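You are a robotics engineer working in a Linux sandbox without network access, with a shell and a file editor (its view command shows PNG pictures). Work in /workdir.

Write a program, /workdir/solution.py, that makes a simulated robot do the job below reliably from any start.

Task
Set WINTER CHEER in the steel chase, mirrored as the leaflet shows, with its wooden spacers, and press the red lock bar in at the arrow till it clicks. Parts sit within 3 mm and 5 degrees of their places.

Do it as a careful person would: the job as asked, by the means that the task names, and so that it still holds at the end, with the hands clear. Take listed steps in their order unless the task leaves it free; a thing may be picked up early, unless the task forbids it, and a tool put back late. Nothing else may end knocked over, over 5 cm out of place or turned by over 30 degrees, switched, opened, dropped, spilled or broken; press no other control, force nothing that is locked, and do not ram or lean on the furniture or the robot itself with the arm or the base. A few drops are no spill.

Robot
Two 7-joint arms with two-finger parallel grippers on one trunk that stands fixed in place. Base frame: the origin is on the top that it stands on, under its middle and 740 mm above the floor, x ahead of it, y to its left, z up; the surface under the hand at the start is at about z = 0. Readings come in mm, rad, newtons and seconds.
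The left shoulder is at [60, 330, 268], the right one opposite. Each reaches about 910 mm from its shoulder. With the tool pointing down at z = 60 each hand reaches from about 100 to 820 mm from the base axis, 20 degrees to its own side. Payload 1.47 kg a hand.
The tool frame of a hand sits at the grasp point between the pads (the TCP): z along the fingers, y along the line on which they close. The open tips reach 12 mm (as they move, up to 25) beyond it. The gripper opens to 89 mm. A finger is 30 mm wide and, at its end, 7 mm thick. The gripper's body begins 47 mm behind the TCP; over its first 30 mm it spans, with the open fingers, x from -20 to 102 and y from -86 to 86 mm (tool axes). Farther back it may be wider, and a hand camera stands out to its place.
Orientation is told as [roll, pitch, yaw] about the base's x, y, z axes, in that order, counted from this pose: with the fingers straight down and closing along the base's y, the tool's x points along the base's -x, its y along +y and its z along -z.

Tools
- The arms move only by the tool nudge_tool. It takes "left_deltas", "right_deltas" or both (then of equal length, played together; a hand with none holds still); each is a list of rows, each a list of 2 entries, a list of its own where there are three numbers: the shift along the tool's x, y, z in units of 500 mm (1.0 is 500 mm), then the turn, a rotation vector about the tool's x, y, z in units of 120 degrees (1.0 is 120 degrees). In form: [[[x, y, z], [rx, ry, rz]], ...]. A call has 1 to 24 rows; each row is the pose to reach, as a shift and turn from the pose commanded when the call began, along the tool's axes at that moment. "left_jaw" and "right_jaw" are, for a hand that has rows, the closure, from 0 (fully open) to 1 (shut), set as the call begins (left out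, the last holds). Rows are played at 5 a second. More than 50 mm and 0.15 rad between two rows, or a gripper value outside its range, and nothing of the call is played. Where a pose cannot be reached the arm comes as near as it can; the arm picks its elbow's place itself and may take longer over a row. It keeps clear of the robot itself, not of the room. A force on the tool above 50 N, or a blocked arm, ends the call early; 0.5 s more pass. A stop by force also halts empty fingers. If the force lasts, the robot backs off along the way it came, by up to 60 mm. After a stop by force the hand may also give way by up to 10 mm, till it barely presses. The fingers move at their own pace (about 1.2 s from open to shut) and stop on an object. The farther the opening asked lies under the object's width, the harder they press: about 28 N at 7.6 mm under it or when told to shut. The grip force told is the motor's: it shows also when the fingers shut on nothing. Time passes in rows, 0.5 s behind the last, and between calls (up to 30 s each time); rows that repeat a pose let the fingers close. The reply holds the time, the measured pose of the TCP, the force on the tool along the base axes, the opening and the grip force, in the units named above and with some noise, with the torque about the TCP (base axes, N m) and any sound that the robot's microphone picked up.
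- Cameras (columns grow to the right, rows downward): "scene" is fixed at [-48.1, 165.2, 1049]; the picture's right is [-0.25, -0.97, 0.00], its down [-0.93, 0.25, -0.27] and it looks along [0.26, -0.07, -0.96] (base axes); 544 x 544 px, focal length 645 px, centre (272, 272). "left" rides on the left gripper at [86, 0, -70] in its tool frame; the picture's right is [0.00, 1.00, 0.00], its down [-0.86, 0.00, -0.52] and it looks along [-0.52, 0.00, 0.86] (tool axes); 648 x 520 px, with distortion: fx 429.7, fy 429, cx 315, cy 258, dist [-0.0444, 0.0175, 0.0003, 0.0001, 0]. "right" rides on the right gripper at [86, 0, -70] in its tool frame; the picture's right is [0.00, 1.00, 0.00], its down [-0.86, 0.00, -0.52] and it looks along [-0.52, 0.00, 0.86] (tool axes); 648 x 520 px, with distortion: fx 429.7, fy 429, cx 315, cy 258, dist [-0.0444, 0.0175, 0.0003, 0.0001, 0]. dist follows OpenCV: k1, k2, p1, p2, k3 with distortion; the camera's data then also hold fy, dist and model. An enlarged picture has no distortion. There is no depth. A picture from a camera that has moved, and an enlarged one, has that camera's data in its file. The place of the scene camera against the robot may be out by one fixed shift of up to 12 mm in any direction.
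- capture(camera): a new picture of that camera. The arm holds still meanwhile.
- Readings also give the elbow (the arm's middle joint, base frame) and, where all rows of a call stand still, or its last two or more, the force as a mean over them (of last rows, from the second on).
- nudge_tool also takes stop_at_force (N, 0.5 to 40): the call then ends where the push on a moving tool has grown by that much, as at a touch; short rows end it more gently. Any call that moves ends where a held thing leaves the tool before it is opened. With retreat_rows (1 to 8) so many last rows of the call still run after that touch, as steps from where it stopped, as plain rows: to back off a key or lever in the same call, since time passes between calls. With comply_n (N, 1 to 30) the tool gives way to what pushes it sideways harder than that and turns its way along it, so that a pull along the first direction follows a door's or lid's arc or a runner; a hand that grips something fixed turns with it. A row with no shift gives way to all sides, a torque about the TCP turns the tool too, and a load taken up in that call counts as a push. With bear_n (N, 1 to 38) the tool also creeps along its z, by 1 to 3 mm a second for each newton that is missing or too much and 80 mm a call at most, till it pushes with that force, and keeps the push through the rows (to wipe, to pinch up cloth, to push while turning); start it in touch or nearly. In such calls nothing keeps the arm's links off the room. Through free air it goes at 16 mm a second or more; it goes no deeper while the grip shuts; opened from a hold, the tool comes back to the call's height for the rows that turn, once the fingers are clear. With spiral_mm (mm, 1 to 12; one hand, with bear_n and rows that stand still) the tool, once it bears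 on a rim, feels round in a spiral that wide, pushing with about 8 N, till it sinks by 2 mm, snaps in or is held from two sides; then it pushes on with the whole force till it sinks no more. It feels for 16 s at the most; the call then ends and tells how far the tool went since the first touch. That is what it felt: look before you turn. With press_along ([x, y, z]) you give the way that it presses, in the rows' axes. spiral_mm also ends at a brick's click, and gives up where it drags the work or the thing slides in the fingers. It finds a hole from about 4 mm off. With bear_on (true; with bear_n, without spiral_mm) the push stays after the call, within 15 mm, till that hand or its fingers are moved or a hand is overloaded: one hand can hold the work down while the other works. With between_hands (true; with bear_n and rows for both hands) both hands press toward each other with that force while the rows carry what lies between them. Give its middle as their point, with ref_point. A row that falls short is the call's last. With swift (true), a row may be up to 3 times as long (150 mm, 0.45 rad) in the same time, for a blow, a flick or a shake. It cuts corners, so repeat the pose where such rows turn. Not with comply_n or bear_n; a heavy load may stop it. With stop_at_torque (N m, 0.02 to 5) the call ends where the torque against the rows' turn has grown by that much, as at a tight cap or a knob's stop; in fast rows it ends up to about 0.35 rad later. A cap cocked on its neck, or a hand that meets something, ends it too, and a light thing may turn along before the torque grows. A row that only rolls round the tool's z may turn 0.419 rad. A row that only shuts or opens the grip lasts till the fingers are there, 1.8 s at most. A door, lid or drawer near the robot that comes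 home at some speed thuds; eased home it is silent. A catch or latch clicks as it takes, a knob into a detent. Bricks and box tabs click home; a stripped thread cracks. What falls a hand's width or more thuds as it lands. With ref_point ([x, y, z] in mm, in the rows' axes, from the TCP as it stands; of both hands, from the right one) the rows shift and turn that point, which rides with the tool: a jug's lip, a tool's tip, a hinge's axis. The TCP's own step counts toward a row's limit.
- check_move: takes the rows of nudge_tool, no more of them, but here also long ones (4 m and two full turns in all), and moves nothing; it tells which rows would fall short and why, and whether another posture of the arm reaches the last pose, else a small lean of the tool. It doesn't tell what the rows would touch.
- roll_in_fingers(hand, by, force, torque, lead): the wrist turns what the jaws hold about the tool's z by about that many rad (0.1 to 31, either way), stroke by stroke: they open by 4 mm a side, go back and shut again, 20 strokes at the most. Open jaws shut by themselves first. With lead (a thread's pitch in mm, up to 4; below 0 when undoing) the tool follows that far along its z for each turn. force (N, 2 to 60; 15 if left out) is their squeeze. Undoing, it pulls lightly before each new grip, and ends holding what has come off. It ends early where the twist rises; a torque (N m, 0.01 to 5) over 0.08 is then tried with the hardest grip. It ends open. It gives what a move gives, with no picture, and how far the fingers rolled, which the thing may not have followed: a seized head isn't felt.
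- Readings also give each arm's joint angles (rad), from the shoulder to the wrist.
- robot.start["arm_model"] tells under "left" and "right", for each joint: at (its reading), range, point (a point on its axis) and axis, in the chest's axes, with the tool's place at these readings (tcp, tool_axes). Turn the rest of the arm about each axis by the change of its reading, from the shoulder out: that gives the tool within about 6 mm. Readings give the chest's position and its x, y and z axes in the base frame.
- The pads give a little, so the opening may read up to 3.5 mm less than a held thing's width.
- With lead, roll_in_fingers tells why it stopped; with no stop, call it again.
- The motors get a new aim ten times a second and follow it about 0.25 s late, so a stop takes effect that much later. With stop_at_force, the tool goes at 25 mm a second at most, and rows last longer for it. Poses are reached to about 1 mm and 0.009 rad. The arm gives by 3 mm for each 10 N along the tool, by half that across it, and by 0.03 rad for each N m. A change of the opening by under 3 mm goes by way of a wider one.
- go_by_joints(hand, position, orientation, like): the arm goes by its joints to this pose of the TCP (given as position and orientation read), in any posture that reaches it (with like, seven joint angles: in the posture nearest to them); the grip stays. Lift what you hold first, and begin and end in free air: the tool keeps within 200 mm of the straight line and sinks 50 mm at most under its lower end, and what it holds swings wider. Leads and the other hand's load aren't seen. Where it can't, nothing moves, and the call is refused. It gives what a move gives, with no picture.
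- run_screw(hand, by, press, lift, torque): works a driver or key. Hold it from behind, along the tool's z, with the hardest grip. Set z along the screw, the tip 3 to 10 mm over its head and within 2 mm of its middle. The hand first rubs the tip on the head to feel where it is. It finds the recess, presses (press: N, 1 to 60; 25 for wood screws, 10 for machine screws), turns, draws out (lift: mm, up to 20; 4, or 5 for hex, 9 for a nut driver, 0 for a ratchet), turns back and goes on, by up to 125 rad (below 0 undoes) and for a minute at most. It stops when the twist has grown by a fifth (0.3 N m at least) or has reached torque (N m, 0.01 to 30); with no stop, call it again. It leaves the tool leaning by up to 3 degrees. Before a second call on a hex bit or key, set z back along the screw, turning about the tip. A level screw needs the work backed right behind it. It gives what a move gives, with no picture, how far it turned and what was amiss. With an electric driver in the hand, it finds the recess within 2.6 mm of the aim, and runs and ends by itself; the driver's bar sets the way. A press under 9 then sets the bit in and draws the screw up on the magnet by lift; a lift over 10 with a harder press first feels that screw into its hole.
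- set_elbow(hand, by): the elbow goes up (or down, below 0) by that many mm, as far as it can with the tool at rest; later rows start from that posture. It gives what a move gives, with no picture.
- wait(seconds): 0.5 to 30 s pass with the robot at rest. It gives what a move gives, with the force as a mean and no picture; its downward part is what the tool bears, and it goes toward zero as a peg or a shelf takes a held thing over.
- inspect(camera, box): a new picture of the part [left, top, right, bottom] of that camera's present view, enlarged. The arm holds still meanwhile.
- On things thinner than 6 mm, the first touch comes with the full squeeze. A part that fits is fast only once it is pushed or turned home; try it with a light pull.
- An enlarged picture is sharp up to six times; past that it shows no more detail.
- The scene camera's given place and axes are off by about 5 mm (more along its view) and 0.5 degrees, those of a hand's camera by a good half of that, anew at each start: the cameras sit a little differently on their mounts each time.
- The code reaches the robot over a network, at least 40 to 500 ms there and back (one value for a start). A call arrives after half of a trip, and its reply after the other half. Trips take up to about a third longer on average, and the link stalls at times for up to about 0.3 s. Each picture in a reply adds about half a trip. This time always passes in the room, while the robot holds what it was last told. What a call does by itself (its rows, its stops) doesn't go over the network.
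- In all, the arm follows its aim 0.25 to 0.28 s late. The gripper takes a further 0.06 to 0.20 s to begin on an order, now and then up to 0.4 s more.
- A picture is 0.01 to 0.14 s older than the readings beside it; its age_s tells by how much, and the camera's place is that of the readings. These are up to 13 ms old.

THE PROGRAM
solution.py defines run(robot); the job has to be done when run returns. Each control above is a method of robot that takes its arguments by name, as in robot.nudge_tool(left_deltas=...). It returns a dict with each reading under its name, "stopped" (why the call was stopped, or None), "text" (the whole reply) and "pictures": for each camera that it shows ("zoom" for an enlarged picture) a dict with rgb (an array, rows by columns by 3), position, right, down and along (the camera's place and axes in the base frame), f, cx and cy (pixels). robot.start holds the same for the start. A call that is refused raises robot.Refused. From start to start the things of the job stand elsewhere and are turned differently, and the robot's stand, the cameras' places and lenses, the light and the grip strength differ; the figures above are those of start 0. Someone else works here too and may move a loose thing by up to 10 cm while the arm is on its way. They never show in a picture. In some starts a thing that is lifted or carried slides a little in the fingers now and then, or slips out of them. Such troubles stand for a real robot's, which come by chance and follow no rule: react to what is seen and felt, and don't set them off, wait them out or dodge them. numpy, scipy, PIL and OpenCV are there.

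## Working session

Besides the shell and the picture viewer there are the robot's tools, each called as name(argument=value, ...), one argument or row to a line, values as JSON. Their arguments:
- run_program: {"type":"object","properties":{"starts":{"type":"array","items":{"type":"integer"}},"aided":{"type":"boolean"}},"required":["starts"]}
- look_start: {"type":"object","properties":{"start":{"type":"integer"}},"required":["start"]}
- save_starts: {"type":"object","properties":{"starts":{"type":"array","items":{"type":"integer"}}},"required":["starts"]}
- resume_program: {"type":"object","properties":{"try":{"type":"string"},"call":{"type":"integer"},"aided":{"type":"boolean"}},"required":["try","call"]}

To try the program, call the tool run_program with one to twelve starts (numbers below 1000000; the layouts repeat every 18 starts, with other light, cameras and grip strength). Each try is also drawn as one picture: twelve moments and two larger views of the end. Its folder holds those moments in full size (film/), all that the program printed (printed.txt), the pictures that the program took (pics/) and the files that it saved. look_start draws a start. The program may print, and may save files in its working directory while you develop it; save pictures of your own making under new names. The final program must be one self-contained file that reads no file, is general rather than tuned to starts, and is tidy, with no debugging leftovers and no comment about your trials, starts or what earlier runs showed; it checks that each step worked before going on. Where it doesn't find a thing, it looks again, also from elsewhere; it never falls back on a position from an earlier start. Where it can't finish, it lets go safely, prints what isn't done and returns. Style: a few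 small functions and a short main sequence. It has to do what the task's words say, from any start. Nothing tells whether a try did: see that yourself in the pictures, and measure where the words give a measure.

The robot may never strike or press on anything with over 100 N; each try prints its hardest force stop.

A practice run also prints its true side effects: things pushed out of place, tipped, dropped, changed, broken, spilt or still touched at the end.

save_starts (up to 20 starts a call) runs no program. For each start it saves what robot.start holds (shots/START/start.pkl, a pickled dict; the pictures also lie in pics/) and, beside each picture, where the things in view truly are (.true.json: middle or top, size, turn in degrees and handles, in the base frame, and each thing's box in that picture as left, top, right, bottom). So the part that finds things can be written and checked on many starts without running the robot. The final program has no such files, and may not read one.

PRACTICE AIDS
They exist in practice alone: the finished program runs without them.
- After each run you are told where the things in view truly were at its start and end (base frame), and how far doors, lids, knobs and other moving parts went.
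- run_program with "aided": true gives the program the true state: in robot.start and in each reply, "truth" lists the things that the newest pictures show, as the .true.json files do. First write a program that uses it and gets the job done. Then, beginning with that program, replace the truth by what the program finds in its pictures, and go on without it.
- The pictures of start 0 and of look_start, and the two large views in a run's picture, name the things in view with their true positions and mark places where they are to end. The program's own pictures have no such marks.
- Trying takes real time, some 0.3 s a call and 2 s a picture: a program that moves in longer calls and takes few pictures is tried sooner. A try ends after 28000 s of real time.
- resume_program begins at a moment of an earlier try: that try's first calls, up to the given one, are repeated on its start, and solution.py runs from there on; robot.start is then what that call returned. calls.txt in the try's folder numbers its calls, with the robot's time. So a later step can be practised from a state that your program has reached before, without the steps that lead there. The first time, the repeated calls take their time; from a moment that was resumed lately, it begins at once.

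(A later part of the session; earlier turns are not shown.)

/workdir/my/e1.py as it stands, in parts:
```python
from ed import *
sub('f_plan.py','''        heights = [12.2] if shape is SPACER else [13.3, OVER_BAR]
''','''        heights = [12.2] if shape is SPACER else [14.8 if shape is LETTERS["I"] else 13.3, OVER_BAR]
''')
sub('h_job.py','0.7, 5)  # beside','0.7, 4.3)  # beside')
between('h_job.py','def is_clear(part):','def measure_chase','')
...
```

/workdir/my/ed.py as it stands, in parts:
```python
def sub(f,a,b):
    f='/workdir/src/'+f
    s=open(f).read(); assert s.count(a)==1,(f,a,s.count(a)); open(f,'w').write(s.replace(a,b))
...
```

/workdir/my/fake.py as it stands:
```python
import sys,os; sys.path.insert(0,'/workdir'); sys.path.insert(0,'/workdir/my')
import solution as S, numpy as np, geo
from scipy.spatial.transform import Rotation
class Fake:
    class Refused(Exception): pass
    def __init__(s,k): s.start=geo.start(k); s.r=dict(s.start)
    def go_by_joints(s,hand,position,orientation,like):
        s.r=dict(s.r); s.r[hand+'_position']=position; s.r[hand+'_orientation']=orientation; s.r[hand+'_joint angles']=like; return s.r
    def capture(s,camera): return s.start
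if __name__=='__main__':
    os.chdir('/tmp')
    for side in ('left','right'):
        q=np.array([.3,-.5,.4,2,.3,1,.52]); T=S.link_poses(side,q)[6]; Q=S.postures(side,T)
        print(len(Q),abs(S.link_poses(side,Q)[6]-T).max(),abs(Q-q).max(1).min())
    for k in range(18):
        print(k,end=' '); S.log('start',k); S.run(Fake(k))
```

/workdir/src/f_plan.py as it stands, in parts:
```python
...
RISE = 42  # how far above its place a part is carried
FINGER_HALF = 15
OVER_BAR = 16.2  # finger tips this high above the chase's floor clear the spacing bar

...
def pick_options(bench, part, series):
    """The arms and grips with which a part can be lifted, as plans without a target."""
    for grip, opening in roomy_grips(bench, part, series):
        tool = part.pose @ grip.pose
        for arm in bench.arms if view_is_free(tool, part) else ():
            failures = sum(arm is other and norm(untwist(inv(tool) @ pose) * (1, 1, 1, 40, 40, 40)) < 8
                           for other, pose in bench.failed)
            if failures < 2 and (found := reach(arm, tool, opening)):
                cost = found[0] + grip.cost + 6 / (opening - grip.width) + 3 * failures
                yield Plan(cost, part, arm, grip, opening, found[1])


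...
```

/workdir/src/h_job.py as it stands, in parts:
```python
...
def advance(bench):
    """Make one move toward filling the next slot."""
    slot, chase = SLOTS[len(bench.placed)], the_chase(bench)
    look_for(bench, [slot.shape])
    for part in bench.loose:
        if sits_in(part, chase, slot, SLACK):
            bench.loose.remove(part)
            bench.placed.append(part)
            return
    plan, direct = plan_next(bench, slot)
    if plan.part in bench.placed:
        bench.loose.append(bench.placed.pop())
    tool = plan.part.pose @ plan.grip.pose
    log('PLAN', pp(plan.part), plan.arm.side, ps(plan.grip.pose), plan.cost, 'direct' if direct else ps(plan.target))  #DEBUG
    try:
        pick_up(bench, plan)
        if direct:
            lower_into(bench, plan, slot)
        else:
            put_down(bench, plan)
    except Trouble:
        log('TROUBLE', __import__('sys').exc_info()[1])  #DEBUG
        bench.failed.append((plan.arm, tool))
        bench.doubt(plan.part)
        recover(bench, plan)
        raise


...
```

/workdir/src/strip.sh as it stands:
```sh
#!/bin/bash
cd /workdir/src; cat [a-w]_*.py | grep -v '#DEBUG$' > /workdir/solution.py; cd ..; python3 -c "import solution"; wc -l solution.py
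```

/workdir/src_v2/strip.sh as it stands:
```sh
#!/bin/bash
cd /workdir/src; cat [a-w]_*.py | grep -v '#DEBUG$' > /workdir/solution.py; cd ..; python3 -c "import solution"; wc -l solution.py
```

```bash
cd /workdir/my; python3 - <<'E'
from ed import *
sub('h_job.py','''        bench.failed.append((plan.arm, tool))
''','''        bench.failed += [(plan.arm, tool)] * (GRIP_TRIES if "out of reach" in plan.arm.reply["text"] else 1)
''')
sub('f_plan.py','if failures < 2 and','if failures < GRIP_TRIES and')
sub('f_plan.py','''FINGER_HALF = 15
''','''GRIP_TRIES = 2  # with one arm at one tool pose
FINGER_HALF = 15
''')
E
cd ..; src/strip.sh; grep -n -E "log\(|pickle|open\(|DEBUG|keep\(|print\(|truth" solution.py; grep -n "#" solution.py | grep -v -- "# -----" | sed 's/.*#/#/' ; awk 'length>120' solution.py | wc -l; tail -42 solution.py
```

```text
1746 solution.py
628:        return np.log(cv2.GaussianBlur(self.rgb.astype(np.float32), (0, 0), sigma) + 12)
642:    return 0.6 * 1.5 ** max(round(np.log(pixels * 0.8) / np.log(1.5)), 0)
1743:        print(f"Not done: {trouble}." + (f" Still to be set and locked: {left}." if left else ""))
# outlines of the mirrored letters, as x y pairs; F, M and U are spares
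# the chase's heights, and half the size of its opening
# Weights on log R, G and B that bring out a colour.
# how well its pattern matched
# the share of its edges that were found
# how often a step with it has failed
# link, one end, other end, radius, number of spheres
# the arm picks its elbow's place itself
# nothing that lies on the table or in the chase is higher
# its y points into the room
# the middle of its foot, x pointing behind it
# corners of what it holds, in the tool's frame
# a hand camera in its tool's frame
# the share of brightness that edges disregard, and the change that makes a clear edge
# How freely a fit may shift and turn a part, along and about its axes.
# how far from its edges a fit looks, round by round
# the score from which a part is taken to be there
# where something last went missing
# shapes that may lie in any way
# where a part met something unknown as it was put down
# arms and tool poses that did not lead to a grip
# it may be one stroke of a wider letter
# how far above its place a part is carried
# with one arm at one tool pose
# finger tips this high above the chase's floor clear the spacing bar
# of the tool, in the part's frame
# of the fingers as they come down
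# the posture above the part
# the part's pose in the tool's frame, once it is held
# newtons that end a careful move
# for each slot
# gaps along and across a row that later parts close as they are set
# beside the first row, a touch would drag the bar
# let go at the wall, it would tip off the bevel
# the part before it may have toppled into the slot
0
            break
    height = arm.tool[Z, 3] - home[Z, 3]
    arm.move(shift(z=RISE) @ home)
    if not clicked and height > 1.5:
        raise Trouble("the lock bar does not click home")


def survey(bench):
    """Find the room's limits and all the parts, and calibrate the hand cameras."""
    insist(measure_room, bench)
    with contextlib.suppress(Trouble):
        look_for(bench, [CHASE, *NEEDED, *set(LETTERS.values()) - set(NEEDED)], rounds=2)
    for arm in bench.arms:
        insist(calibrate_camera, bench, arm)


def final_check(bench):
    if wrong := check_slots(bench, slack=0):
        raise Trouble("not seen in place: " + ", ".join(SLOTS[number].shape.name for number in wrong))


def insist(step, *arguments):
    """Take a step, up to three times."""
    for _ in range(2):
        with contextlib.suppress(Trouble):
            return step(*arguments)
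    return step(*arguments)


def run(robot):
    bench = Bench(robot)
    try:
        survey(bench)
        set_type(bench)
        insist(press_lock, bench)
        final_check(bench)
    except Trouble as trouble:
        left = ", ".join(slot.shape.name for slot in SLOTS[len(bench.placed):])
        print(f"Not done: {trouble}." + (f" Still to be set and locked: {left}." if left else ""))
    for arm in bench.arms:
        with contextlib.suppress(Trouble):
            arm.park()
```

run_program(
  starts=[143,144,145,146,147,148,149,150,151,152,153,154],
)

```text
start 143: the program ran to its end; ended at 1147 s after 658 calls; force stops 0; side effects: none; picture: runs/027_start143/film.png
truly, at the start (base frame, mm): steel chase middle [250.0, -5.0, 8.0], turned -79.0 degrees; letter w block middle [87.0, -204.0, 10.0], turned 10.0 degrees; letter i block middle [422.0, 81.0, 12.0], turned 57.0 degrees; letter n block middle [290.0, -300.0, 11.0], turned 66.0 degrees; letter t block middle [429.0, -240.0, 12.0], turned -176.0 degrees; letter e block middle [340.0, 250.0, 12.0], turned 96.0 degrees; letter r block middle [372.0, -173.0, 12.0], turned 62.0 degrees; spacing block middle [405.0, 272.0, 9.0], turned -123.0 degrees; letter c block middle [148.0, 175.0, 10.0], turned 19.0 degrees; letter h block middle [273.0, 153.0, 12.0], turned 139.0 degrees; letter e block middle [115.0, 244.0, 10.0], turned -50.0 degrees; letter e block middle [88.0, -133.0, 10.0], turned -179.0 degrees; letter r block middle [62.0, 119.0, 10.0], turned -120.0 degrees; spacing block middle [304.0, -150.0, 9.0], turned 64.0 degrees; spacing bar middle [369.0, 59.0, 8.0], turned 87.0 degrees; lock bar middle [402.0, 348.0, 10.0], turned -101.0 degrees
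truly, at the end (base frame, mm): steel chase middle [201.0, -16.0, 8.0], turned -69.0 degrees; letter w block middle [253.0, -67.0, 20.0], turned -69.0 degrees; letter i block middle [243.0, -41.0, 20.0], turned 111.0 degrees; letter n block middle [236.0, -22.0, 20.0], turned -69.0 degrees; letter t block middle [227.0, 1.0, 20.0], turned -69.0 degrees; letter e block middle [218.0, 23.0, 20.0], turned -69.0 degrees; letter r block middle [159.0, 11.0, 20.0], turned -69.0 degrees; spacing block middle [405.0, 272.0, 9.0], turned -123.0 degrees; letter c block middle [193.0, -81.0, 20.0], turned -69.0 degrees; letter h block middle [184.0, -57.0, 20.0], turned -69.0 degrees; letter e block middle [168.0, -12.0, 20.0], turned -69.0 degrees; letter e block middle [176.0, -33.0, 20.0], turned -69.0 degrees; letter r block middle [209.0, 48.0, 20.0], turned -69.0 degrees; spacing block middle [200.0, -100.0, 17.0], turned -69.0 degrees; spacing bar middle [204.0, -24.0, 16.0], turned 111.0 degrees; lock bar middle [402.0, 348.0, 10.0], turned -101.0 degrees
Not done: the spacer cannot be gripped where it lies. Still to be set and locked: spacer, lock bar.

start 144: the program ran to its end; ended at 856 s after 533 calls; force stops 0; side effects: none; picture: runs/027_start144/film.png
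truly, at the start (base frame, mm): steel chase middle [321.0, 0.0, 8.0], turned -89.0 degrees; letter w block middle [443.0, -65.0, 12.0], turned 94.0 degrees; letter i block middle [86.0, 188.0, 10.0], turned 178.0 degrees; letter n block middle [79.0, -114.0, 10.0], turned -92.0 degrees; letter t block middle [193.0, -28.0, 10.0], turned 134.0 degrees; letter e block middle [105.0, 48.0, 10.0], turned 87.0 degrees; letter r block middle [363.0, -199.0, 12.0], turned 58.0 degrees; spacing block middle [202.0, 149.0, 8.0], turned 85.0 degrees; letter c block middle [428.0, -214.0, 12.0], turned -97.0 degrees; letter h block middle [193.0, 210.0, 10.0], turned 82.0 degrees; letter e block middle [449.0, 380.0, 12.0], turned 70.0 degrees; letter e block middle [312.0, -317.0, 10.0], turned 76.0 degrees; letter r block middle [469.0, 237.0, 12.0], turned -2.0 degrees; spacing block middle [183.0, -142.0, 7.0], turned 77.0 degrees; spacing bar middle [329.0, 143.0, 8.0], turned -179.0 degrees; lock bar middle [378.0, 269.0, 10.0], turned -21.0 degrees
truly, at the end (base frame, mm): steel chase middle [321.0, 0.0, 8.0], turned -89.0 degrees; letter w block middle [352.0, -65.0, 20.0], turned -89.0 degrees; letter i block middle [352.0, -37.0, 20.0], turned -89.0 degrees; letter n block middle [352.0, -17.0, 20.0], turned -89.0 degrees; letter t block middle [351.0, 8.0, 20.0], turned -89.0 degrees; letter e block middle [290.0, 16.0, 20.0], turned -89.0 degrees; letter r block middle [351.0, 56.0, 20.0], turned -89.0 degrees; spacing block middle [291.0, -78.0, 17.0], turned -89.0 degrees; letter c block middle [291.0, -58.0, 20.0], turned -89.0 degrees; letter h block middle [291.0, -32.0, 20.0], turned -89.0 degrees; letter e block middle [351.0, 31.0, 20.0], turned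 -89.0 degrees; letter e block middle [290.0, -7.0, 20.0], turned -89.0 degrees; letter r block middle [290.0, 41.0, 20.0], turned -90.0 degrees; spacing block middle [290.0, 62.0, 17.0], turned -90.0 degrees; spacing bar middle [321.0, -8.0, 16.0], turned 91.0 degrees; lock bar middle [319.0, 86.0, 18.0], turned -89.0 degrees

start 145: the program ran to its end; ended at 872 s after 619 calls; force stops 0; side effects: none; picture: runs/027_start145/film.png
truly, at the start (base frame, mm): steel chase middle [274.0, -6.0, 8.0], turned -91.0 degrees; letter w block middle [387.0, -276.0, 12.0], turned -81.0 degrees; letter i block middle [174.0, 151.0, 12.0], turned 142.0 degrees; letter n block middle [159.0, -29.0, 11.0], turned 85.0 degrees; letter t block middle [149.0, -113.0, 11.0], turned -130.0 degrees; letter e block middle [502.0, 243.0, 10.0], turned 37.0 degrees; letter r block middle [278.0, -198.0, 12.0], turned 170.0 degrees; spacing block middle [145.0, 41.0, 7.0], turned -135.0 degrees; letter c block middle [77.0, -91.0, 10.0], turned -83.0 degrees; letter h block middle [437.0, 63.0, 12.0], turned -47.0 degrees; letter e block middle [399.0, 288.0, 12.0], turned 67.0 degrees; letter e block middle [157.0, -286.0, 11.0], turned 61.0 degrees; letter r block middle [91.0, -18.0, 10.0], turned 64.0 degrees; spacing block middle [176.0, -421.0, 7.0], turned 107.0 degrees; spacing bar middle [403.0, -55.0, 8.0], turned -70.0 degrees; lock bar middle [338.0, 187.0, 10.0], turned 129.0 degrees
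truly, at the end (base frame, mm): steel chase middle [274.0, -6.0, 8.0], turned -91.0 degrees; letter w block middle [304.0, -72.0, 20.0], turned -91.0 degrees; letter i block middle [304.0, -45.0, 20.0], turned 89.0 degrees; letter n block middle [305.0, -25.0, 20.0], turned -91.0 degrees; letter t block middle [305.0, 1.0, 20.0], turned -91.0 degrees; letter e block middle [244.0, -12.0, 20.0], turned -91.0 degrees; letter r block middle [307.0, 49.0, 20.0], turned -91.0 degrees; spacing block middle [242.0, -83.0, 17.0], turned 89.0 degrees; letter c block middle [242.0, -63.0, 20.0], turned -91.0 degrees; letter h block middle [243.0, -37.0, 20.0], turned -91.0 degrees; letter e block middle [306.0, 24.0, 20.0], turned -91.0 degrees; letter e block middle [244.0, 11.0, 20.0], turned -91.0 degrees; letter r block middle [245.0, 35.0, 20.0], turned -91.0 degrees; spacing block middle [246.0, 56.0, 17.0], turned -92.0 degrees; spacing bar middle [275.0, -14.0, 16.0], turned 89.0 degrees; lock bar middle [276.0, 80.0, 18.0], turned -91.0 degrees

start 146: the program ran to its end; ended at 748 s after 532 calls; force stops 0; side effects: none; picture: runs/027_start146/film.png
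truly, at the start (base frame, mm): steel chase middle [315.0, 32.0, 8.0], turned -91.0 degrees; letter w block middle [355.0, -153.0, 12.0], turned -80.0 degrees; letter i block middle [520.0, 378.0, 10.0], turned -133.0 degrees; letter n block middle [114.0, -51.0, 10.0], turned 19.0 degrees; letter t block middle [184.0, 119.0, 10.0], turned -174.0 degrees; letter e block middle [193.0, 227.0, 10.0], turned 166.0 degrees; letter r block middle [277.0, -337.0, 10.0], turned -180.0 degrees; spacing block middle [415.0, 225.0, 9.0], turned -36.0 degrees; letter c block middle [200.0, -166.0, 11.0], turned 92.0 degrees; letter h block middle [465.0, -59.0, 12.0], turned -87.0 degrees; letter e block middle [465.0, 295.0, 12.0], turned -131.0 degrees; letter e block middle [467.0, 97.0, 12.0], turned 131.0 degrees; letter r block middle [350.0, 178.0, 12.0], turned 33.0 degrees; spacing block middle [251.0, -284.0, 9.0], turned -80.0 degrees; spacing bar middle [414.0, 46.0, 8.0], turned -91.0 degrees; lock bar middle [374.0, 327.0, 10.0], turned 131.0 degrees
truly, at the end (base frame, mm): steel chase middle [315.0, 32.0, 8.0], turned -91.0 degrees; letter w block middle [344.0, -34.0, 20.0], turned -91.0 degrees; letter i block middle [345.0, -6.0, 20.0], turned 89.0 degrees; letter n block middle [345.0, 14.0, 20.0], turned -91.0 degrees; letter t block middle [346.0, 39.0, 20.0], turned -91.0 degrees; letter e block middle [346.0, 62.0, 20.0], turned -91.0 degrees; letter r block middle [285.0, 73.0, 20.0], turned -91.0 degrees; spacing block middle [283.0, -46.0, 17.0], turned 89.0 degrees; letter c block middle [284.0, -26.0, 20.0], turned -91.0 degrees; letter h block middle [285.0, 1.0, 20.0], turned -91.0 degrees; letter e block middle [286.0, 48.0, 20.0],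 turned -91.0 degrees; letter e block middle [285.0, 25.0, 20.0], turned -91.0 degrees; letter r block middle [347.0, 87.0, 20.0], turned -91.0 degrees; spacing block middle [286.0, 94.0, 17.0], turned 89.0 degrees; spacing bar middle [315.0, 24.0, 16.0], turned 89.0 degrees; lock bar middle [317.0, 117.0, 18.0], turned -91.0 degrees

start 147: the program ran to its end; ended at 813 s after 564 calls; force stops 0; side effects: none; picture: runs/027_start147/film.png
truly, at the start (base frame, mm): steel chase middle [262.0, 40.0, 8.0], turned -90.0 degrees; letter w block middle [525.0, -276.0, 10.0], turned 71.0 degrees; letter i block middle [201.0, -108.0, 12.0], turned 107.0 degrees; letter n block middle [324.0, -310.0, 11.0], turned -16.0 degrees; letter t block middle [109.0, -36.0, 10.0], turned -172.0 degrees; letter e block middle [340.0, 206.0, 12.0], turned -171.0 degrees; letter r block middle [182.0, -235.0, 12.0], turned -85.0 degrees; spacing block middle [198.0, 197.0, 9.0], turned 60.0 degrees; letter c block middle [278.0, -240.0, 12.0], turned 4.0 degrees; letter h block middle [417.0, 123.0, 12.0], turned 29.0 degrees; letter e block middle [481.0, 309.0, 10.0], turned -109.0 degrees; letter e block middle [385.0, -258.0, 12.0], turned 155.0 degrees; letter r block middle [66.0, 119.0, 10.0], turned -76.0 degrees; spacing block middle [414.0, 51.0, 9.0], turned 144.0 degrees; spacing bar middle [365.0, 43.0, 8.0], turned -88.0 degrees; lock bar middle [348.0, 353.0, 10.0], turned 97.0 degrees
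truly, at the end (base frame, mm): steel chase middle [262.0, 40.0, 8.0], turned -90.0 degrees; letter w block middle [293.0, -25.0, 20.0], turned -90.0 degrees; letter i block middle [293.0, 2.0, 20.0], turned -90.0 degrees; letter n block middle [293.0, 22.0, 20.0], turned 90.0 degrees; letter t block middle [293.0, 47.0, 20.0], turned -90.0 degrees; letter e block middle [293.0, 70.0, 20.0], turned -90.0 degrees; letter r block middle [293.0, 95.0, 20.0], turned -90.0 degrees; spacing block middle [232.0, 101.0, 17.0], turned -90.0 degrees; letter c block middle [232.0, -18.0, 20.0], turned -90.0 degrees; letter h block middle [232.0, 8.0, 20.0], turned -90.0 degrees; letter e block middle [233.0, 56.0, 20.0], turned -90.0 degrees; letter e block middle [231.0, 33.0, 20.0], turned -90.0 degrees; letter r block middle [232.0, 80.0, 20.0], turned -90.0 degrees; spacing block middle [231.0, -38.0, 17.0], turned -90.0 degrees; spacing bar middle [263.0, 32.0, 16.0], turned 90.0 degrees; lock bar middle [262.0, 125.0, 18.0], turned -90.0 degrees

start 148: the program ran to its end; ended at 13516 s after 7546 calls; force stops 1, the hardest at 50 N; side effects: none; picture: runs/027_start148/film.png
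truly, at the start (base frame, mm): steel chase middle [312.0, -10.0, 8.0], turned -90.0 degrees; letter w block middle [175.0, -66.0, 10.0], turned 74.0 degrees; letter i block middle [442.0, -106.0, 12.0], turned 16.0 degrees; letter n block middle [82.0, -61.0, 10.0], turned -152.0 degrees; letter t block middle [125.0, -153.0, 10.0], turned 80.0 degrees; letter e block middle [152.0, 8.0, 10.0], turned 149.0 degrees; letter r block middle [318.0, -307.0, 12.0], turned 111.0 degrees; spacing block middle [478.0, 183.0, 9.0], turned -21.0 degrees; letter c block middle [341.0, -407.0, 10.0], turned 83.0 degrees; letter h block middle [213.0, 129.0, 11.0], turned 85.0 degrees; letter e block middle [132.0, 62.0, 10.0], turned 90.0 degrees; letter e block middle [359.0, -158.0, 12.0], turned 79.0 degrees; letter r block middle [491.0, -13.0, 12.0], turned 4.0 degrees; spacing block middle [560.0, -346.0, 7.0], turned -85.0 degrees; spacing bar middle [427.0, 104.0, 8.0], turned -92.0 degrees; lock bar middle [378.0, 248.0, 10.0], turned -54.0 degrees
truly, at the end (base frame, mm): steel chase middle [312.0, -10.0, 8.0], turned -90.0 degrees; letter w block middle [343.0, -76.0, 20.0], turned -90.0 degrees; letter i block middle [343.0, -48.0, 20.0], turned 90.0 degrees; letter n block middle [343.0, -28.0, 20.0], turned -90.0 degrees; letter t block middle [343.0, -3.0, 20.0], turned -90.0 degrees; letter e block middle [282.0, -17.0, 20.0], turned -90.0 degrees; letter r block middle [343.0, 45.0, 20.0], turned -90.0 degrees; spacing block middle [281.0, 51.0, 17.0], turned 90.0 degrees; letter c block middle [282.0, -68.0, 20.0], turned -90.0 degrees; letter h block middle [282.0, -42.0, 20.0], turned -90.0 degrees; letter e block middle [281.0, 6.0, 20.0], turned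 -90.0 degrees; letter e block middle [343.0, 20.0, 20.0], turned -90.0 degrees; letter r block middle [281.0, 30.0, 20.0], turned -90.0 degrees; spacing block middle [282.0, -88.0, 17.0], turned 90.0 degrees; spacing bar middle [312.0, -18.0, 16.0], turned -90.0 degrees; lock bar middle [441.0, 14.0, 10.0], turned -180.0 degrees
Not done: the spacer cannot be gripped where it lies. Still to be set and locked: spacer, lock bar.

start 149: the program ran to its end; ended at 966 s after 672 calls; force stops 0; side effects: none; picture: runs/027_start149/film.png
truly, at the start (base frame, mm): steel chase middle [259.0, -42.0, 8.0], turned -96.0 degrees; letter w block middle [441.0, -377.0, 12.0], turned 2.0 degrees; letter i block middle [386.0, 202.0, 12.0], turned 77.0 degrees; letter n block middle [432.0, -155.0, 12.0], turned 101.0 degrees; letter t block middle [136.0, -258.0, 10.0], turned 57.0 degrees; letter e block middle [66.0, -73.0, 10.0], turned -82.0 degrees; letter r block middle [277.0, -251.0, 12.0], turned -176.0 degrees; spacing block middle [495.0, 200.0, 7.0], turned 65.0 degrees; letter c block middle [128.0, -66.0, 10.0], turned -174.0 degrees; letter h block middle [433.0, 40.0, 12.0], turned 136.0 degrees; letter e block middle [301.0, 166.0, 12.0], turned 82.0 degrees; letter e block middle [299.0, -191.0, 12.0], turned 71.0 degrees; letter r block middle [136.0, 83.0, 10.0], turned -134.0 degrees; spacing block middle [366.0, -402.0, 8.0], turned -58.0 degrees; spacing bar middle [369.0, -29.0, 8.0], turned -93.0 degrees; lock bar middle [354.0, 252.0, 10.0], turned 89.0 degrees
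truly, at the end (base frame, mm): steel chase middle [259.0, -42.0, 8.0], turned -96.0 degrees; letter w block middle [284.0, -110.0, 20.0], turned -96.0 degrees; letter i block middle [286.0, -83.0, 20.0], turned 84.0 degrees; letter n block middle [288.0, -63.0, 20.0], turned -96.0 degrees; letter t block middle [291.0, -37.0, 20.0], turned -96.0 degrees; letter e block middle [230.0, -23.0, 20.0], turned -96.0 degrees; letter r block middle [233.0, 1.0, 20.0], turned -96.0 degrees; spacing block middle [236.0, 22.0, 17.0], turned -96.0 degrees; letter c block middle [224.0, -97.0, 20.0], turned -96.0 degrees; letter h block middle [227.0, -71.0, 20.0], turned -96.0 degrees; letter e block middle [293.0, -14.0, 20.0], turned -96.0 degrees; letter e block middle [229.0, -46.0, 20.0], turned -96.0 degrees; letter r block middle [295.0, 11.0, 20.0], turned -96.0 degrees; spacing block middle [222.0, -117.0, 17.0], turned 84.0 degrees; spacing bar middle [259.0, -50.0, 16.0], turned 84.0 degrees; lock bar middle [268.0, 43.0, 18.0], turned -96.0 degrees

start 150: the program ran to its end; ended at 1383 s after 734 calls; force stops 0; side effects: none; picture: runs/027_start150/film.png
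truly, at the start (base frame, mm): steel chase middle [313.0, 11.0, 8.0], turned -83.0 degrees; letter w block middle [355.0, -148.0, 12.0], turned 163.0 degrees; letter i block middle [110.0, -17.0, 10.0], turned -11.0 degrees; letter n block middle [287.0, -356.0, 11.0], turned -3.0 degrees; letter t block middle [222.0, -169.0, 12.0], turned 134.0 degrees; letter e block middle [495.0, 362.0, 12.0], turned 67.0 degrees; letter r block middle [386.0, -234.0, 12.0], turned 138.0 degrees; spacing block middle [419.0, 107.0, 9.0], turned 177.0 degrees; letter c block middle [131.0, -164.0, 10.0], turned -103.0 degrees; letter h block middle [446.0, -33.0, 12.0], turned -6.0 degrees; letter e block middle [358.0, 181.0, 12.0], turned -32.0 degrees; letter e block middle [481.0, -116.0, 12.0], turned -124.0 degrees; letter r block middle [285.0, 213.0, 12.0], turned -2.0 degrees; spacing block middle [176.0, -238.0, 7.0], turned -57.0 degrees; spacing bar middle [485.0, 119.0, 8.0], turned 101.0 degrees; lock bar middle [465.0, 254.0, 10.0], turned -82.0 degrees
truly, at the end (base frame, mm): steel chase middle [313.0, 11.0, 8.0], turned -83.0 degrees; letter w block middle [351.0, -50.0, 20.0], turned -83.0 degrees; letter i block middle [348.0, -23.0, 20.0], turned -83.0 degrees; letter n block middle [345.0, -3.0, 20.0], turned -83.0 degrees; letter t block middle [342.0, 22.0, 20.0], turned -83.0 degrees; letter e block middle [284.0, 0.0, 20.0], turned -83.0 degrees; letter r block middle [278.0, 47.0, 20.0], turned -83.0 degrees; spacing block middle [292.0, -71.0, 17.0], turned 97.0 degrees; letter c block middle [290.0, -51.0, 20.0], turned -83.0 degrees; letter h block middle [286.0, -24.0, 20.0], turned -83.0 degrees; letter e block middle [339.0, 45.0, 20.0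], turned -83.0 degrees; letter e block middle [281.0, 23.0, 20.0], turned -83.0 degrees; letter r block middle [336.0, 69.0, 20.0], turned -83.0 degrees; spacing block middle [275.0, 67.0, 17.0], turned 97.0 degrees; spacing bar middle [314.0, 3.0, 16.0], turned -83.0 degrees; lock bar middle [302.0, 96.0, 18.0], turned -83.0 degrees

start 151: the program ran to its end; ended at 730 s after 523 calls; force stops 0; side effects: none; picture: runs/027_start151/film.png
truly, at the start (base frame, mm): steel chase middle [270.0, -60.0, 8.0], turned -89.0 degrees; letter w block middle [306.0, -301.0, 12.0], turned 132.0 degrees; letter i block middle [412.0, 153.0, 12.0], turned 51.0 degrees; letter n block middle [61.0, -169.0, 10.0], turned 63.0 degrees; letter t block middle [424.0, -168.0, 12.0], turned -90.0 degrees; letter e block middle [171.0, 266.0, 12.0], turned 112.0 degrees; letter r block middle [224.0, -363.0, 12.0], turned -163.0 degrees; spacing block middle [442.0, 2.0, 9.0], turned -70.0 degrees; letter c block middle [435.0, -49.0, 12.0], turned -175.0 degrees; letter h block middle [191.0, 83.0, 12.0], turned 0.0 degrees; letter e block middle [362.0, 83.0, 12.0], turned -8.0 degrees; letter e block middle [467.0, -356.0, 11.0], turned 127.0 degrees; letter r block middle [152.0, -172.0, 11.0], turned -110.0 degrees; spacing block middle [284.0, -236.0, 9.0], turned -66.0 degrees; spacing bar middle [386.0, -50.0, 8.0], turned -95.0 degrees; lock bar middle [341.0, 200.0, 10.0], turned -19.0 degrees
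truly, at the end (base frame, mm): steel chase middle [270.0, -60.0, 8.0], turned -89.0 degrees; letter w block middle [302.0, -125.0, 20.0], turned -89.0 degrees; letter i block middle [301.0, -97.0, 20.0], turned 91.0 degrees; letter n block middle [301.0, -77.0, 20.0], turned -89.0 degrees; letter t block middle [301.0, -52.0, 20.0], turned -89.0 degrees; letter e block middle [239.0, -44.0, 20.0], turned -89.0 degrees; letter r block middle [300.0, -4.0, 20.0], turned -89.0 degrees; spacing block middle [239.0, 1.0, 17.0], turned 92.0 degrees; letter c block middle [240.0, -118.0, 20.0], turned -89.0 degrees; letter h block middle [240.0, -92.0, 20.0], turned -89.0 degrees; letter e block middle [240.0, -67.0, 20.0], turned -89.0 degrees; letter e block middle [300.0, -29.0, 20.0], turned -89.0 degrees; letter r block middle [239.0, -20.0, 20.0], turned -89.0 degrees; spacing block middle [241.0, -138.0, 17.0], turned 91.0 degrees; spacing bar middle [271.0, -68.0, 16.0], turned 91.0 degrees; lock bar middle [269.0, 26.0, 18.0], turned -89.0 degrees

start 152: the program ran to its end; ended at 1075 s after 769 calls; force stops 0; side effects: none; picture: runs/027_start152/film.png
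truly, at the start (base frame, mm): steel chase middle [275.0, -9.0, 8.0], turned -89.0 degrees; letter w block middle [321.0, -326.0, 12.0], turned -42.0 degrees; letter i block middle [272.0, 211.0, 12.0], turned -174.0 degrees; letter n block middle [129.0, -9.0, 10.0], turned 52.0 degrees; letter t block middle [183.0, -162.0, 10.0], turned 124.0 degrees; letter e block middle [119.0, 64.0, 10.0], turned 177.0 degrees; letter r block middle [495.0, -357.0, 11.0], turned 165.0 degrees; letter c block middle [401.0, -260.0, 12.0], turned 111.0 degrees; letter h block middle [444.0, -114.0, 12.0], turned -177.0 degrees; letter e block middle [357.0, 286.0, 12.0], turned -122.0 degrees; letter e block middle [541.0, -298.0, 10.0], turned 84.0 degrees; letter r block middle [534.0, 282.0, 10.0], turned -58.0 degrees; spacing block middle [301.0, -155.0, 9.0], turned -26.0 degrees; spacing bar middle [458.0, 5.0, 8.0], turned 61.0 degrees; lock bar middle [327.0, 182.0, 10.0], turned -10.0 degrees; letter f block middle [428.0, -167.0, 12.0], turned -89.0 degrees
truly, at the end (base frame, mm): steel chase middle [275.0, -9.0, 8.0], turned -89.0 degrees; letter w block middle [307.0, -74.0, 20.0], turned -89.0 degrees; letter i block middle [307.0, -46.0, 20.0], turned 91.0 degrees; letter n block middle [306.0, -26.0, 20.0], turned -89.0 degrees; letter t block middle [306.0, -1.0, 20.0], turned -89.0 degrees; letter e block middle [244.0, 6.0, 20.0], turned -89.0 degrees; letter r block middle [305.0, 47.0, 20.0], turned -89.0 degrees; spacing block middle [244.0, 52.0, 17.0], turned -89.0 degrees; letter c block middle [246.0, -67.0, 20.0], turned -89.0 degrees; letter h block middle [245.0, -41.0, 20.0], turned -89.0 degrees; letter e block middle [246.0, -16.0,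 20.0], turned -89.0 degrees; letter e block middle [305.0, 22.0, 20.0], turned -89.0 degrees; letter r block middle [244.0, 31.0, 20.0], turned -89.0 degrees; spacing block middle [246.0, -88.0, 17.0], turned 91.0 degrees; spacing bar middle [276.0, -17.0, 16.0], turned -89.0 degrees; lock bar middle [273.0, 77.0, 18.0], turned -89.0 degrees

start 153: the program ran to its end; ended at 1026 s after 596 calls; force stops 0; side effects: none; picture: runs/027_start153/film.png
truly, at the start (base frame, mm): steel chase middle [321.0, -23.0, 8.0], turned -91.0 degrees; letter w block middle [429.0, -249.0, 12.0], turned 80.0 degrees; letter i block middle [488.0, 30.0, 12.0], turned 56.0 degrees; letter n block middle [194.0, -341.0, 10.0], turned -174.0 degrees; letter t block middle [169.0, -139.0, 10.0], turned 76.0 degrees; letter e block middle [323.0, 157.0, 12.0], turned -88.0 degrees; letter r block middle [264.0, -370.0, 10.0], turned 99.0 degrees; spacing block middle [179.0, 165.0, 7.0], turned 105.0 degrees; letter c block middle [527.0, -288.0, 10.0], turned 45.0 degrees; letter h block middle [434.0, 129.0, 12.0], turned -68.0 degrees; letter e block middle [533.0, 256.0, 10.0], turned -37.0 degrees; letter e block middle [310.0, -288.0, 12.0], turned -97.0 degrees; letter r block middle [405.0, 218.0, 12.0], turned -99.0 degrees; spacing block middle [251.0, -172.0, 9.0], turned 94.0 degrees; spacing bar middle [426.0, 4.0, 8.0], turned -94.0 degrees; lock bar middle [392.0, 304.0, 10.0], turned -100.0 degrees
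truly, at the end (base frame, mm): steel chase middle [321.0, -23.0, 8.0], turned -91.0 degrees; letter w block middle [351.0, -89.0, 20.0], turned -91.0 degrees; letter i block middle [351.0, -62.0, 20.0], turned -91.0 degrees; letter n block middle [352.0, -42.0, 20.0], turned 89.0 degrees; letter t block middle [352.0, -16.0, 20.0], turned -91.0 degrees; letter e block middle [352.0, 7.0, 20.0], turned -91.0 degrees; letter r block middle [292.0, 18.0, 20.0], turned -90.0 degrees; spacing block middle [292.0, 39.0, 17.0], turned -91.0 degrees; letter c block middle [290.0, -80.0, 20.0], turned -91.0 degrees; letter h block middle [290.0, -54.0, 20.0], turned -91.0 degrees; letter e block middle [291.0, -7.0, 20.0], turned -91.0 degrees; letter e block middle [291.0, -30.0, 20.0], turned -91.0 degrees; letter r block middle [353.0, 32.0, 20.0], turned -91.0 degrees; spacing block middle [289.0, -101.0, 17.0], turned -91.0 degrees; spacing bar middle [322.0, -31.0, 16.0], turned 89.0 degrees; lock bar middle [323.0, 62.0, 18.0], turned -91.0 degrees

start 154: the program ran to its end; ended at 972 s after 665 calls; force stops 0; side effects: none; picture: runs/027_start154/film.png
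truly, at the start (base frame, mm): steel chase middle [216.0, 30.0, 8.0], turned -91.0 degrees; letter w block middle [51.0, -118.0, 10.0], turned 179.0 degrees; letter i block middle [241.0, 267.0, 12.0], turned 128.0 degrees; letter n block middle [257.0, -136.0, 12.0], turned 122.0 degrees; letter t block middle [382.0, 41.0, 12.0], turned 95.0 degrees; letter e block middle [80.0, 237.0, 10.0], turned -51.0 degrees; letter r block middle [222.0, -318.0, 10.0], turned 49.0 degrees; spacing block middle [353.0, 216.0, 9.0], turned 168.0 degrees; letter c block middle [202.0, 190.0, 12.0], turned 116.0 degrees; letter h block middle [440.0, 287.0, 10.0], turned -60.0 degrees; letter e block middle [14.0, 199.0, 10.0], turned 151.0 degrees; letter e block middle [106.0, -218.0, 11.0], turned -170.0 degrees; letter r block middle [100.0, 30.0, 11.0], turned -29.0 degrees; spacing block middle [333.0, -194.0, 9.0], turned -94.0 degrees; spacing bar middle [324.0, 94.0, 8.0], turned -93.0 degrees; lock bar middle [246.0, 368.0, 10.0], turned -95.0 degrees
truly, at the end (base frame, mm): steel chase middle [216.0, 30.0, 8.0], turned -91.0 degrees; letter w block middle [246.0, -36.0, 20.0], turned -91.0 degrees; letter i block middle [246.0, -9.0, 20.0], turned 89.0 degrees; letter n block middle [246.0, 11.0, 20.0], turned -91.0 degrees; letter t block middle [247.0, 36.0, 20.0], turned -91.0 degrees; letter e block middle [185.0, 46.0, 20.0], turned -91.0 degrees; letter r block middle [247.0, 84.0, 20.0], turned -91.0 degrees; spacing block middle [187.0, 91.0, 17.0], turned -89.0 degrees; letter c block middle [185.0, -28.0, 20.0], turned -91.0 degrees; letter h block middle [185.0, -2.0, 20.0], turned -91.0 degrees; letter e block middle [185.0, 23.0, 20.0], turned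 -91.0 degrees; letter e block middle [247.0, 60.0, 20.0], turned -91.0 degrees; letter r block middle [186.0, 71.0, 20.0], turned -89.0 degrees; spacing block middle [184.0, -48.0, 17.0], turned 89.0 degrees; spacing bar middle [216.0, 21.0, 16.0], turned 89.0 degrees; lock bar middle [217.0, 115.0, 18.0], turned -91.0 degrees
```

```bash
cd /workdir; ls runs/027_start143 runs/027_start143/film; ls runs/027_start143/pics | wc -l; ls runs/027_start143/pics | tail -5; ls runs/027_start148/pics | wc -l; df -h . | tail -1
```

```text
runs/027_start143:
calls.txt
film
film.png
pics
printed.txt
solution.py

runs/027_start143/film:
00_0s.png
01_43s.png
02_91s.png
03_134s.png
04_194s.png
05_273s.png
06_382s.png
07_526s.png
08_723s.png
09_845s.png
10_989s.png
11_1147s.png
398
708_right.png
709_zoom.json
709_zoom.png
712_right.json
712_right.png
4068
/dev/vda        252G   13G   69G  16% /
```

View /workdir/runs/027_start143/film.png

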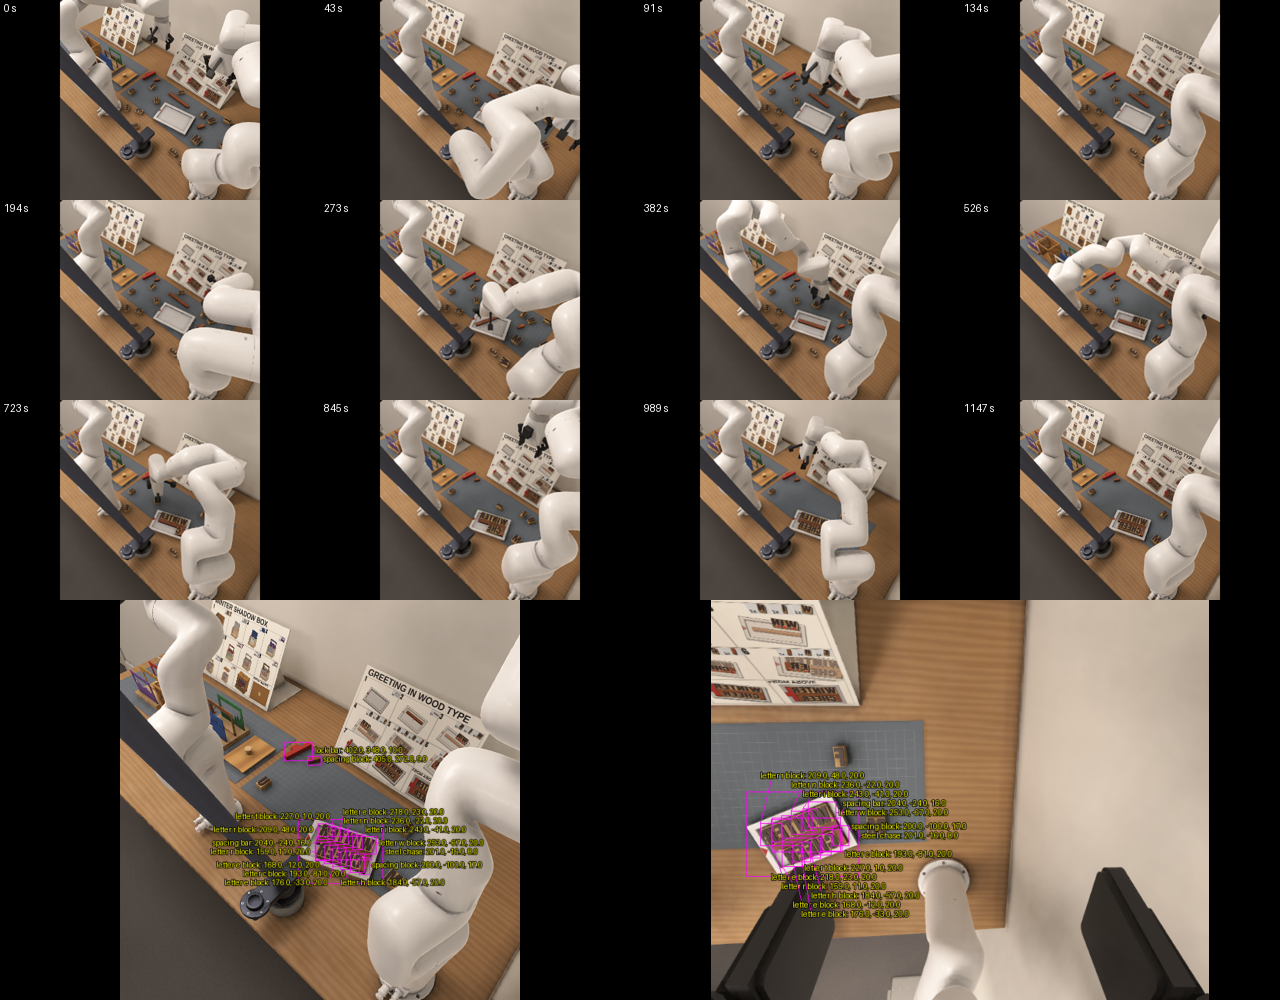

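View /workdir/runs/027_start148/film.png

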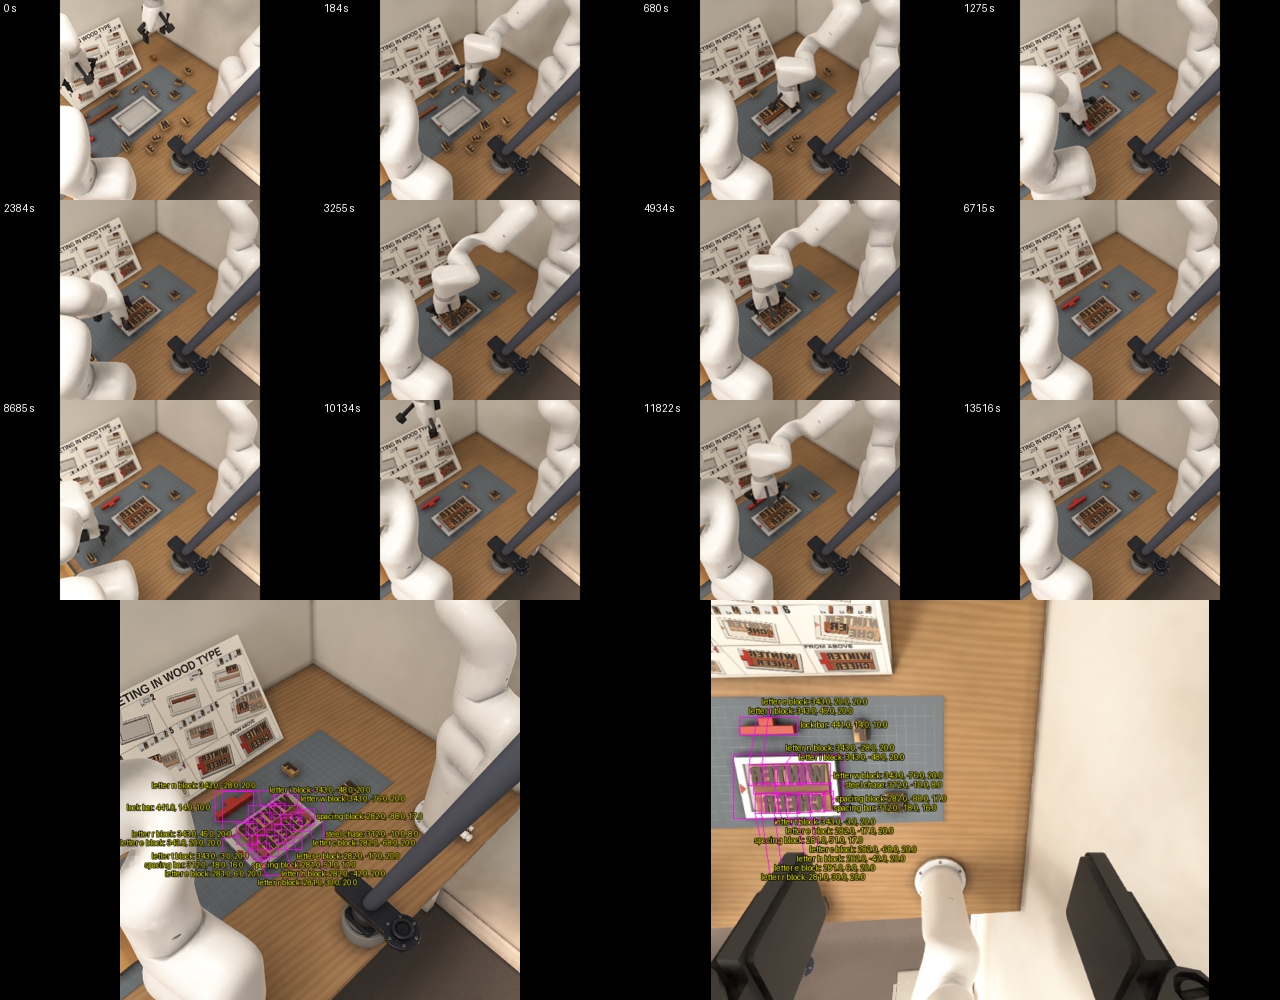

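```bash
cd /workdir; cat my/t31.py my/mont.py; cat runs/027_start143/pics/712_right.json; echo; awk '$2>190 && $2<280' runs/027_start143/calls.txt | tr '\n' ';'; ls runs/027_start143/pics | grep png | sed -n 40,70p | tr '\n' ' '
```

```text
# offline feasibility of all layouts
import time,pickle,glob
from fake import *
from solution import *
os.chdir('/tmp')
by={s.name:s for s in (*LETTERS.values(),SPACER,BAR,LOCK,CHASE)}
def bench_of(k):
    run=sorted(r for r in glob.glob('/workdir/runs/*/bench.pkl') if int(r.split('start')[1].split('/')[0])%18==k and r.split('/')[3]>'016')[-1]
    b=Bench(Fake(k)); room,loose,_=pickle.load(open(run,'rb')); vars(b.room).update(room)
    b.loose=[Part(by[n],p) for n,p in loose]
    for p in b.loose: p.pose=flat(*p.pose[:2,3],b.room.ground(p.top),yaw_of(p.pose))
    return b
if __name__=='__main__':
  for k in map(int,sys.argv[1:]):
    b=bench_of(k); out=[]; t=time.time()
    for a in b.arms: a.park()
    for _ in range(25):
        if len(b.placed)==15: break
        slot=SLOTS[len(b.placed)]
        if not b.known(slot.shape): out.append('MISSING '+slot.shape.name); b.placed.append(Part(slot.shape,b.known(CHASE)[0].pose@slot.pose)); continue
        try: p,direct=plan_next(b,slot)
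        except Trouble as e: out.append('!!'+str(e)); b.placed.append(Part(slot.shape,b.known(CHASE)[0].pose@slot.pose)); continue
        g=min(p.arm.clearance(q[None],p.opening)[0] for q in (p.joints,reach(p.arm,p.target@p.grip.pose,50)[1]))
        if p.cost>3 or not direct or g<25: out.append(f"{p.part.shape.name}{'' if direct else '~'}:{p.arm.side[0]}{p.cost:.1f}/{g:.0f}")
        p.part.pose=p.target
        if direct: b.loose.remove(p.part); b.placed.append(p.part)
    print(k,round(time.time()-t),*out,flush=True)
import sys
from PIL import Image
def mont(ims,out,cols=3,scale=1):
    ims=[Image.open(i) if isinstance(i,str) else Image.fromarray(i) for i in ims]
    if scale!=1: ims=[i.resize((int(i.width*scale),int(i.height*scale)),Image.LANCZOS) for i in ims]
    w=max(i.width for i in ims);h=max(i.height for i in ims)
    W=Image.new('RGB',(w*cols,h*((len(ims)+cols-1)//cols)))
    for k,i in enumerate(ims): W.paste(i,(w*(k%cols),h*(k//cols)))
    W.save(out)
if __name__=='__main__': mont(sys.argv[4:],sys.argv[1],int(sys.argv[2]),float(sys.argv[3]))
{"position": [178.2, -23.4, 240.3], "right": [-0.3523, 0.9359, -0.0017], "down": [0.9075, 0.342, 0.2437], "along": [0.2287, 0.0843, -0.9698], "f": 429.7, "cx": 315.0, "cy": 258.0, "fy": 429.0, "dist": [-0.0444, 0.0175, 0.0003, 0.0001, 0], "model": "radial", "age_s": 0.02}
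80 191.8 s go_by_joints;81 193.9 s go_by_joints;82 194.9 s nudge_tool;83 195.3 s inspect;84 197.5 s go_by_joints;85 198.5 s nudge_tool;86 198.8 s inspect;87 203.6 s go_by_joints;88 204.8 s nudge_tool;89 205.1 s inspect;90 206.6 s go_by_joints;91 207.7 s nudge_tool;92 208.1 s inspect;93 210.6 s go_by_joints;94 211.6 s nudge_tool;95 212.0 s capture;96 214.6 s nudge_tool;97 216.8 s go_by_joints;98 219.1 s go_by_joints;99 219.4 s capture;100 221.5 s nudge_tool;101 221.9 s capture;102 223.7 s nudge_tool;103 225.7 s nudge_tool;104 227.8 s nudge_tool;105 229.7 s nudge_tool;106 230.1 s capture;107 234.3 s go_by_joints;108 236.5 s nudge_tool;109 238.0 s nudge_tool;110 240.5 s go_by_joints;111 243.0 s go_by_joints;112 244.9 s go_by_joints;113 246.9 s go_by_joints;114 248.0 s nudge_tool;115 248.3 s capture;116 252.3 s go_by_joints;117 253.4 s nudge_tool;118 253.8 s capture;119 256.5 s go_by_joints;120 257.6 s nudge_tool;121 257.9 s capture;122 260.2 s go_by_joints;123 262.5 s go_by_joints;124 265.3 s go_by_joints;125 267.4 s go_by_joints;126 269.6 s nudge_tool;127 269.9 s capture;128 272.6 s go_by_joints;129 273.7 s nudge_tool;130 274.1 s capture;131 279.1 s go_by_joints;102_zoom.png 107_zoom.png 110_zoom.png 114_zoom.png 117_zoom.png 120_right.png 125_right.png 127_right.png 133_right.png 143_left.png 146_left.png 150_left.png 156_right.png 160_right.png 163_right.png 168_left.png 170_left.png 173_left.png 180_right.png 182_right.png 187_right.png 190_right.png 194_right.png 200_right.png 207_left.png 209_left.png 215_left.png 219_left.png 221_left.png 228_left.png 234_right.png 
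```

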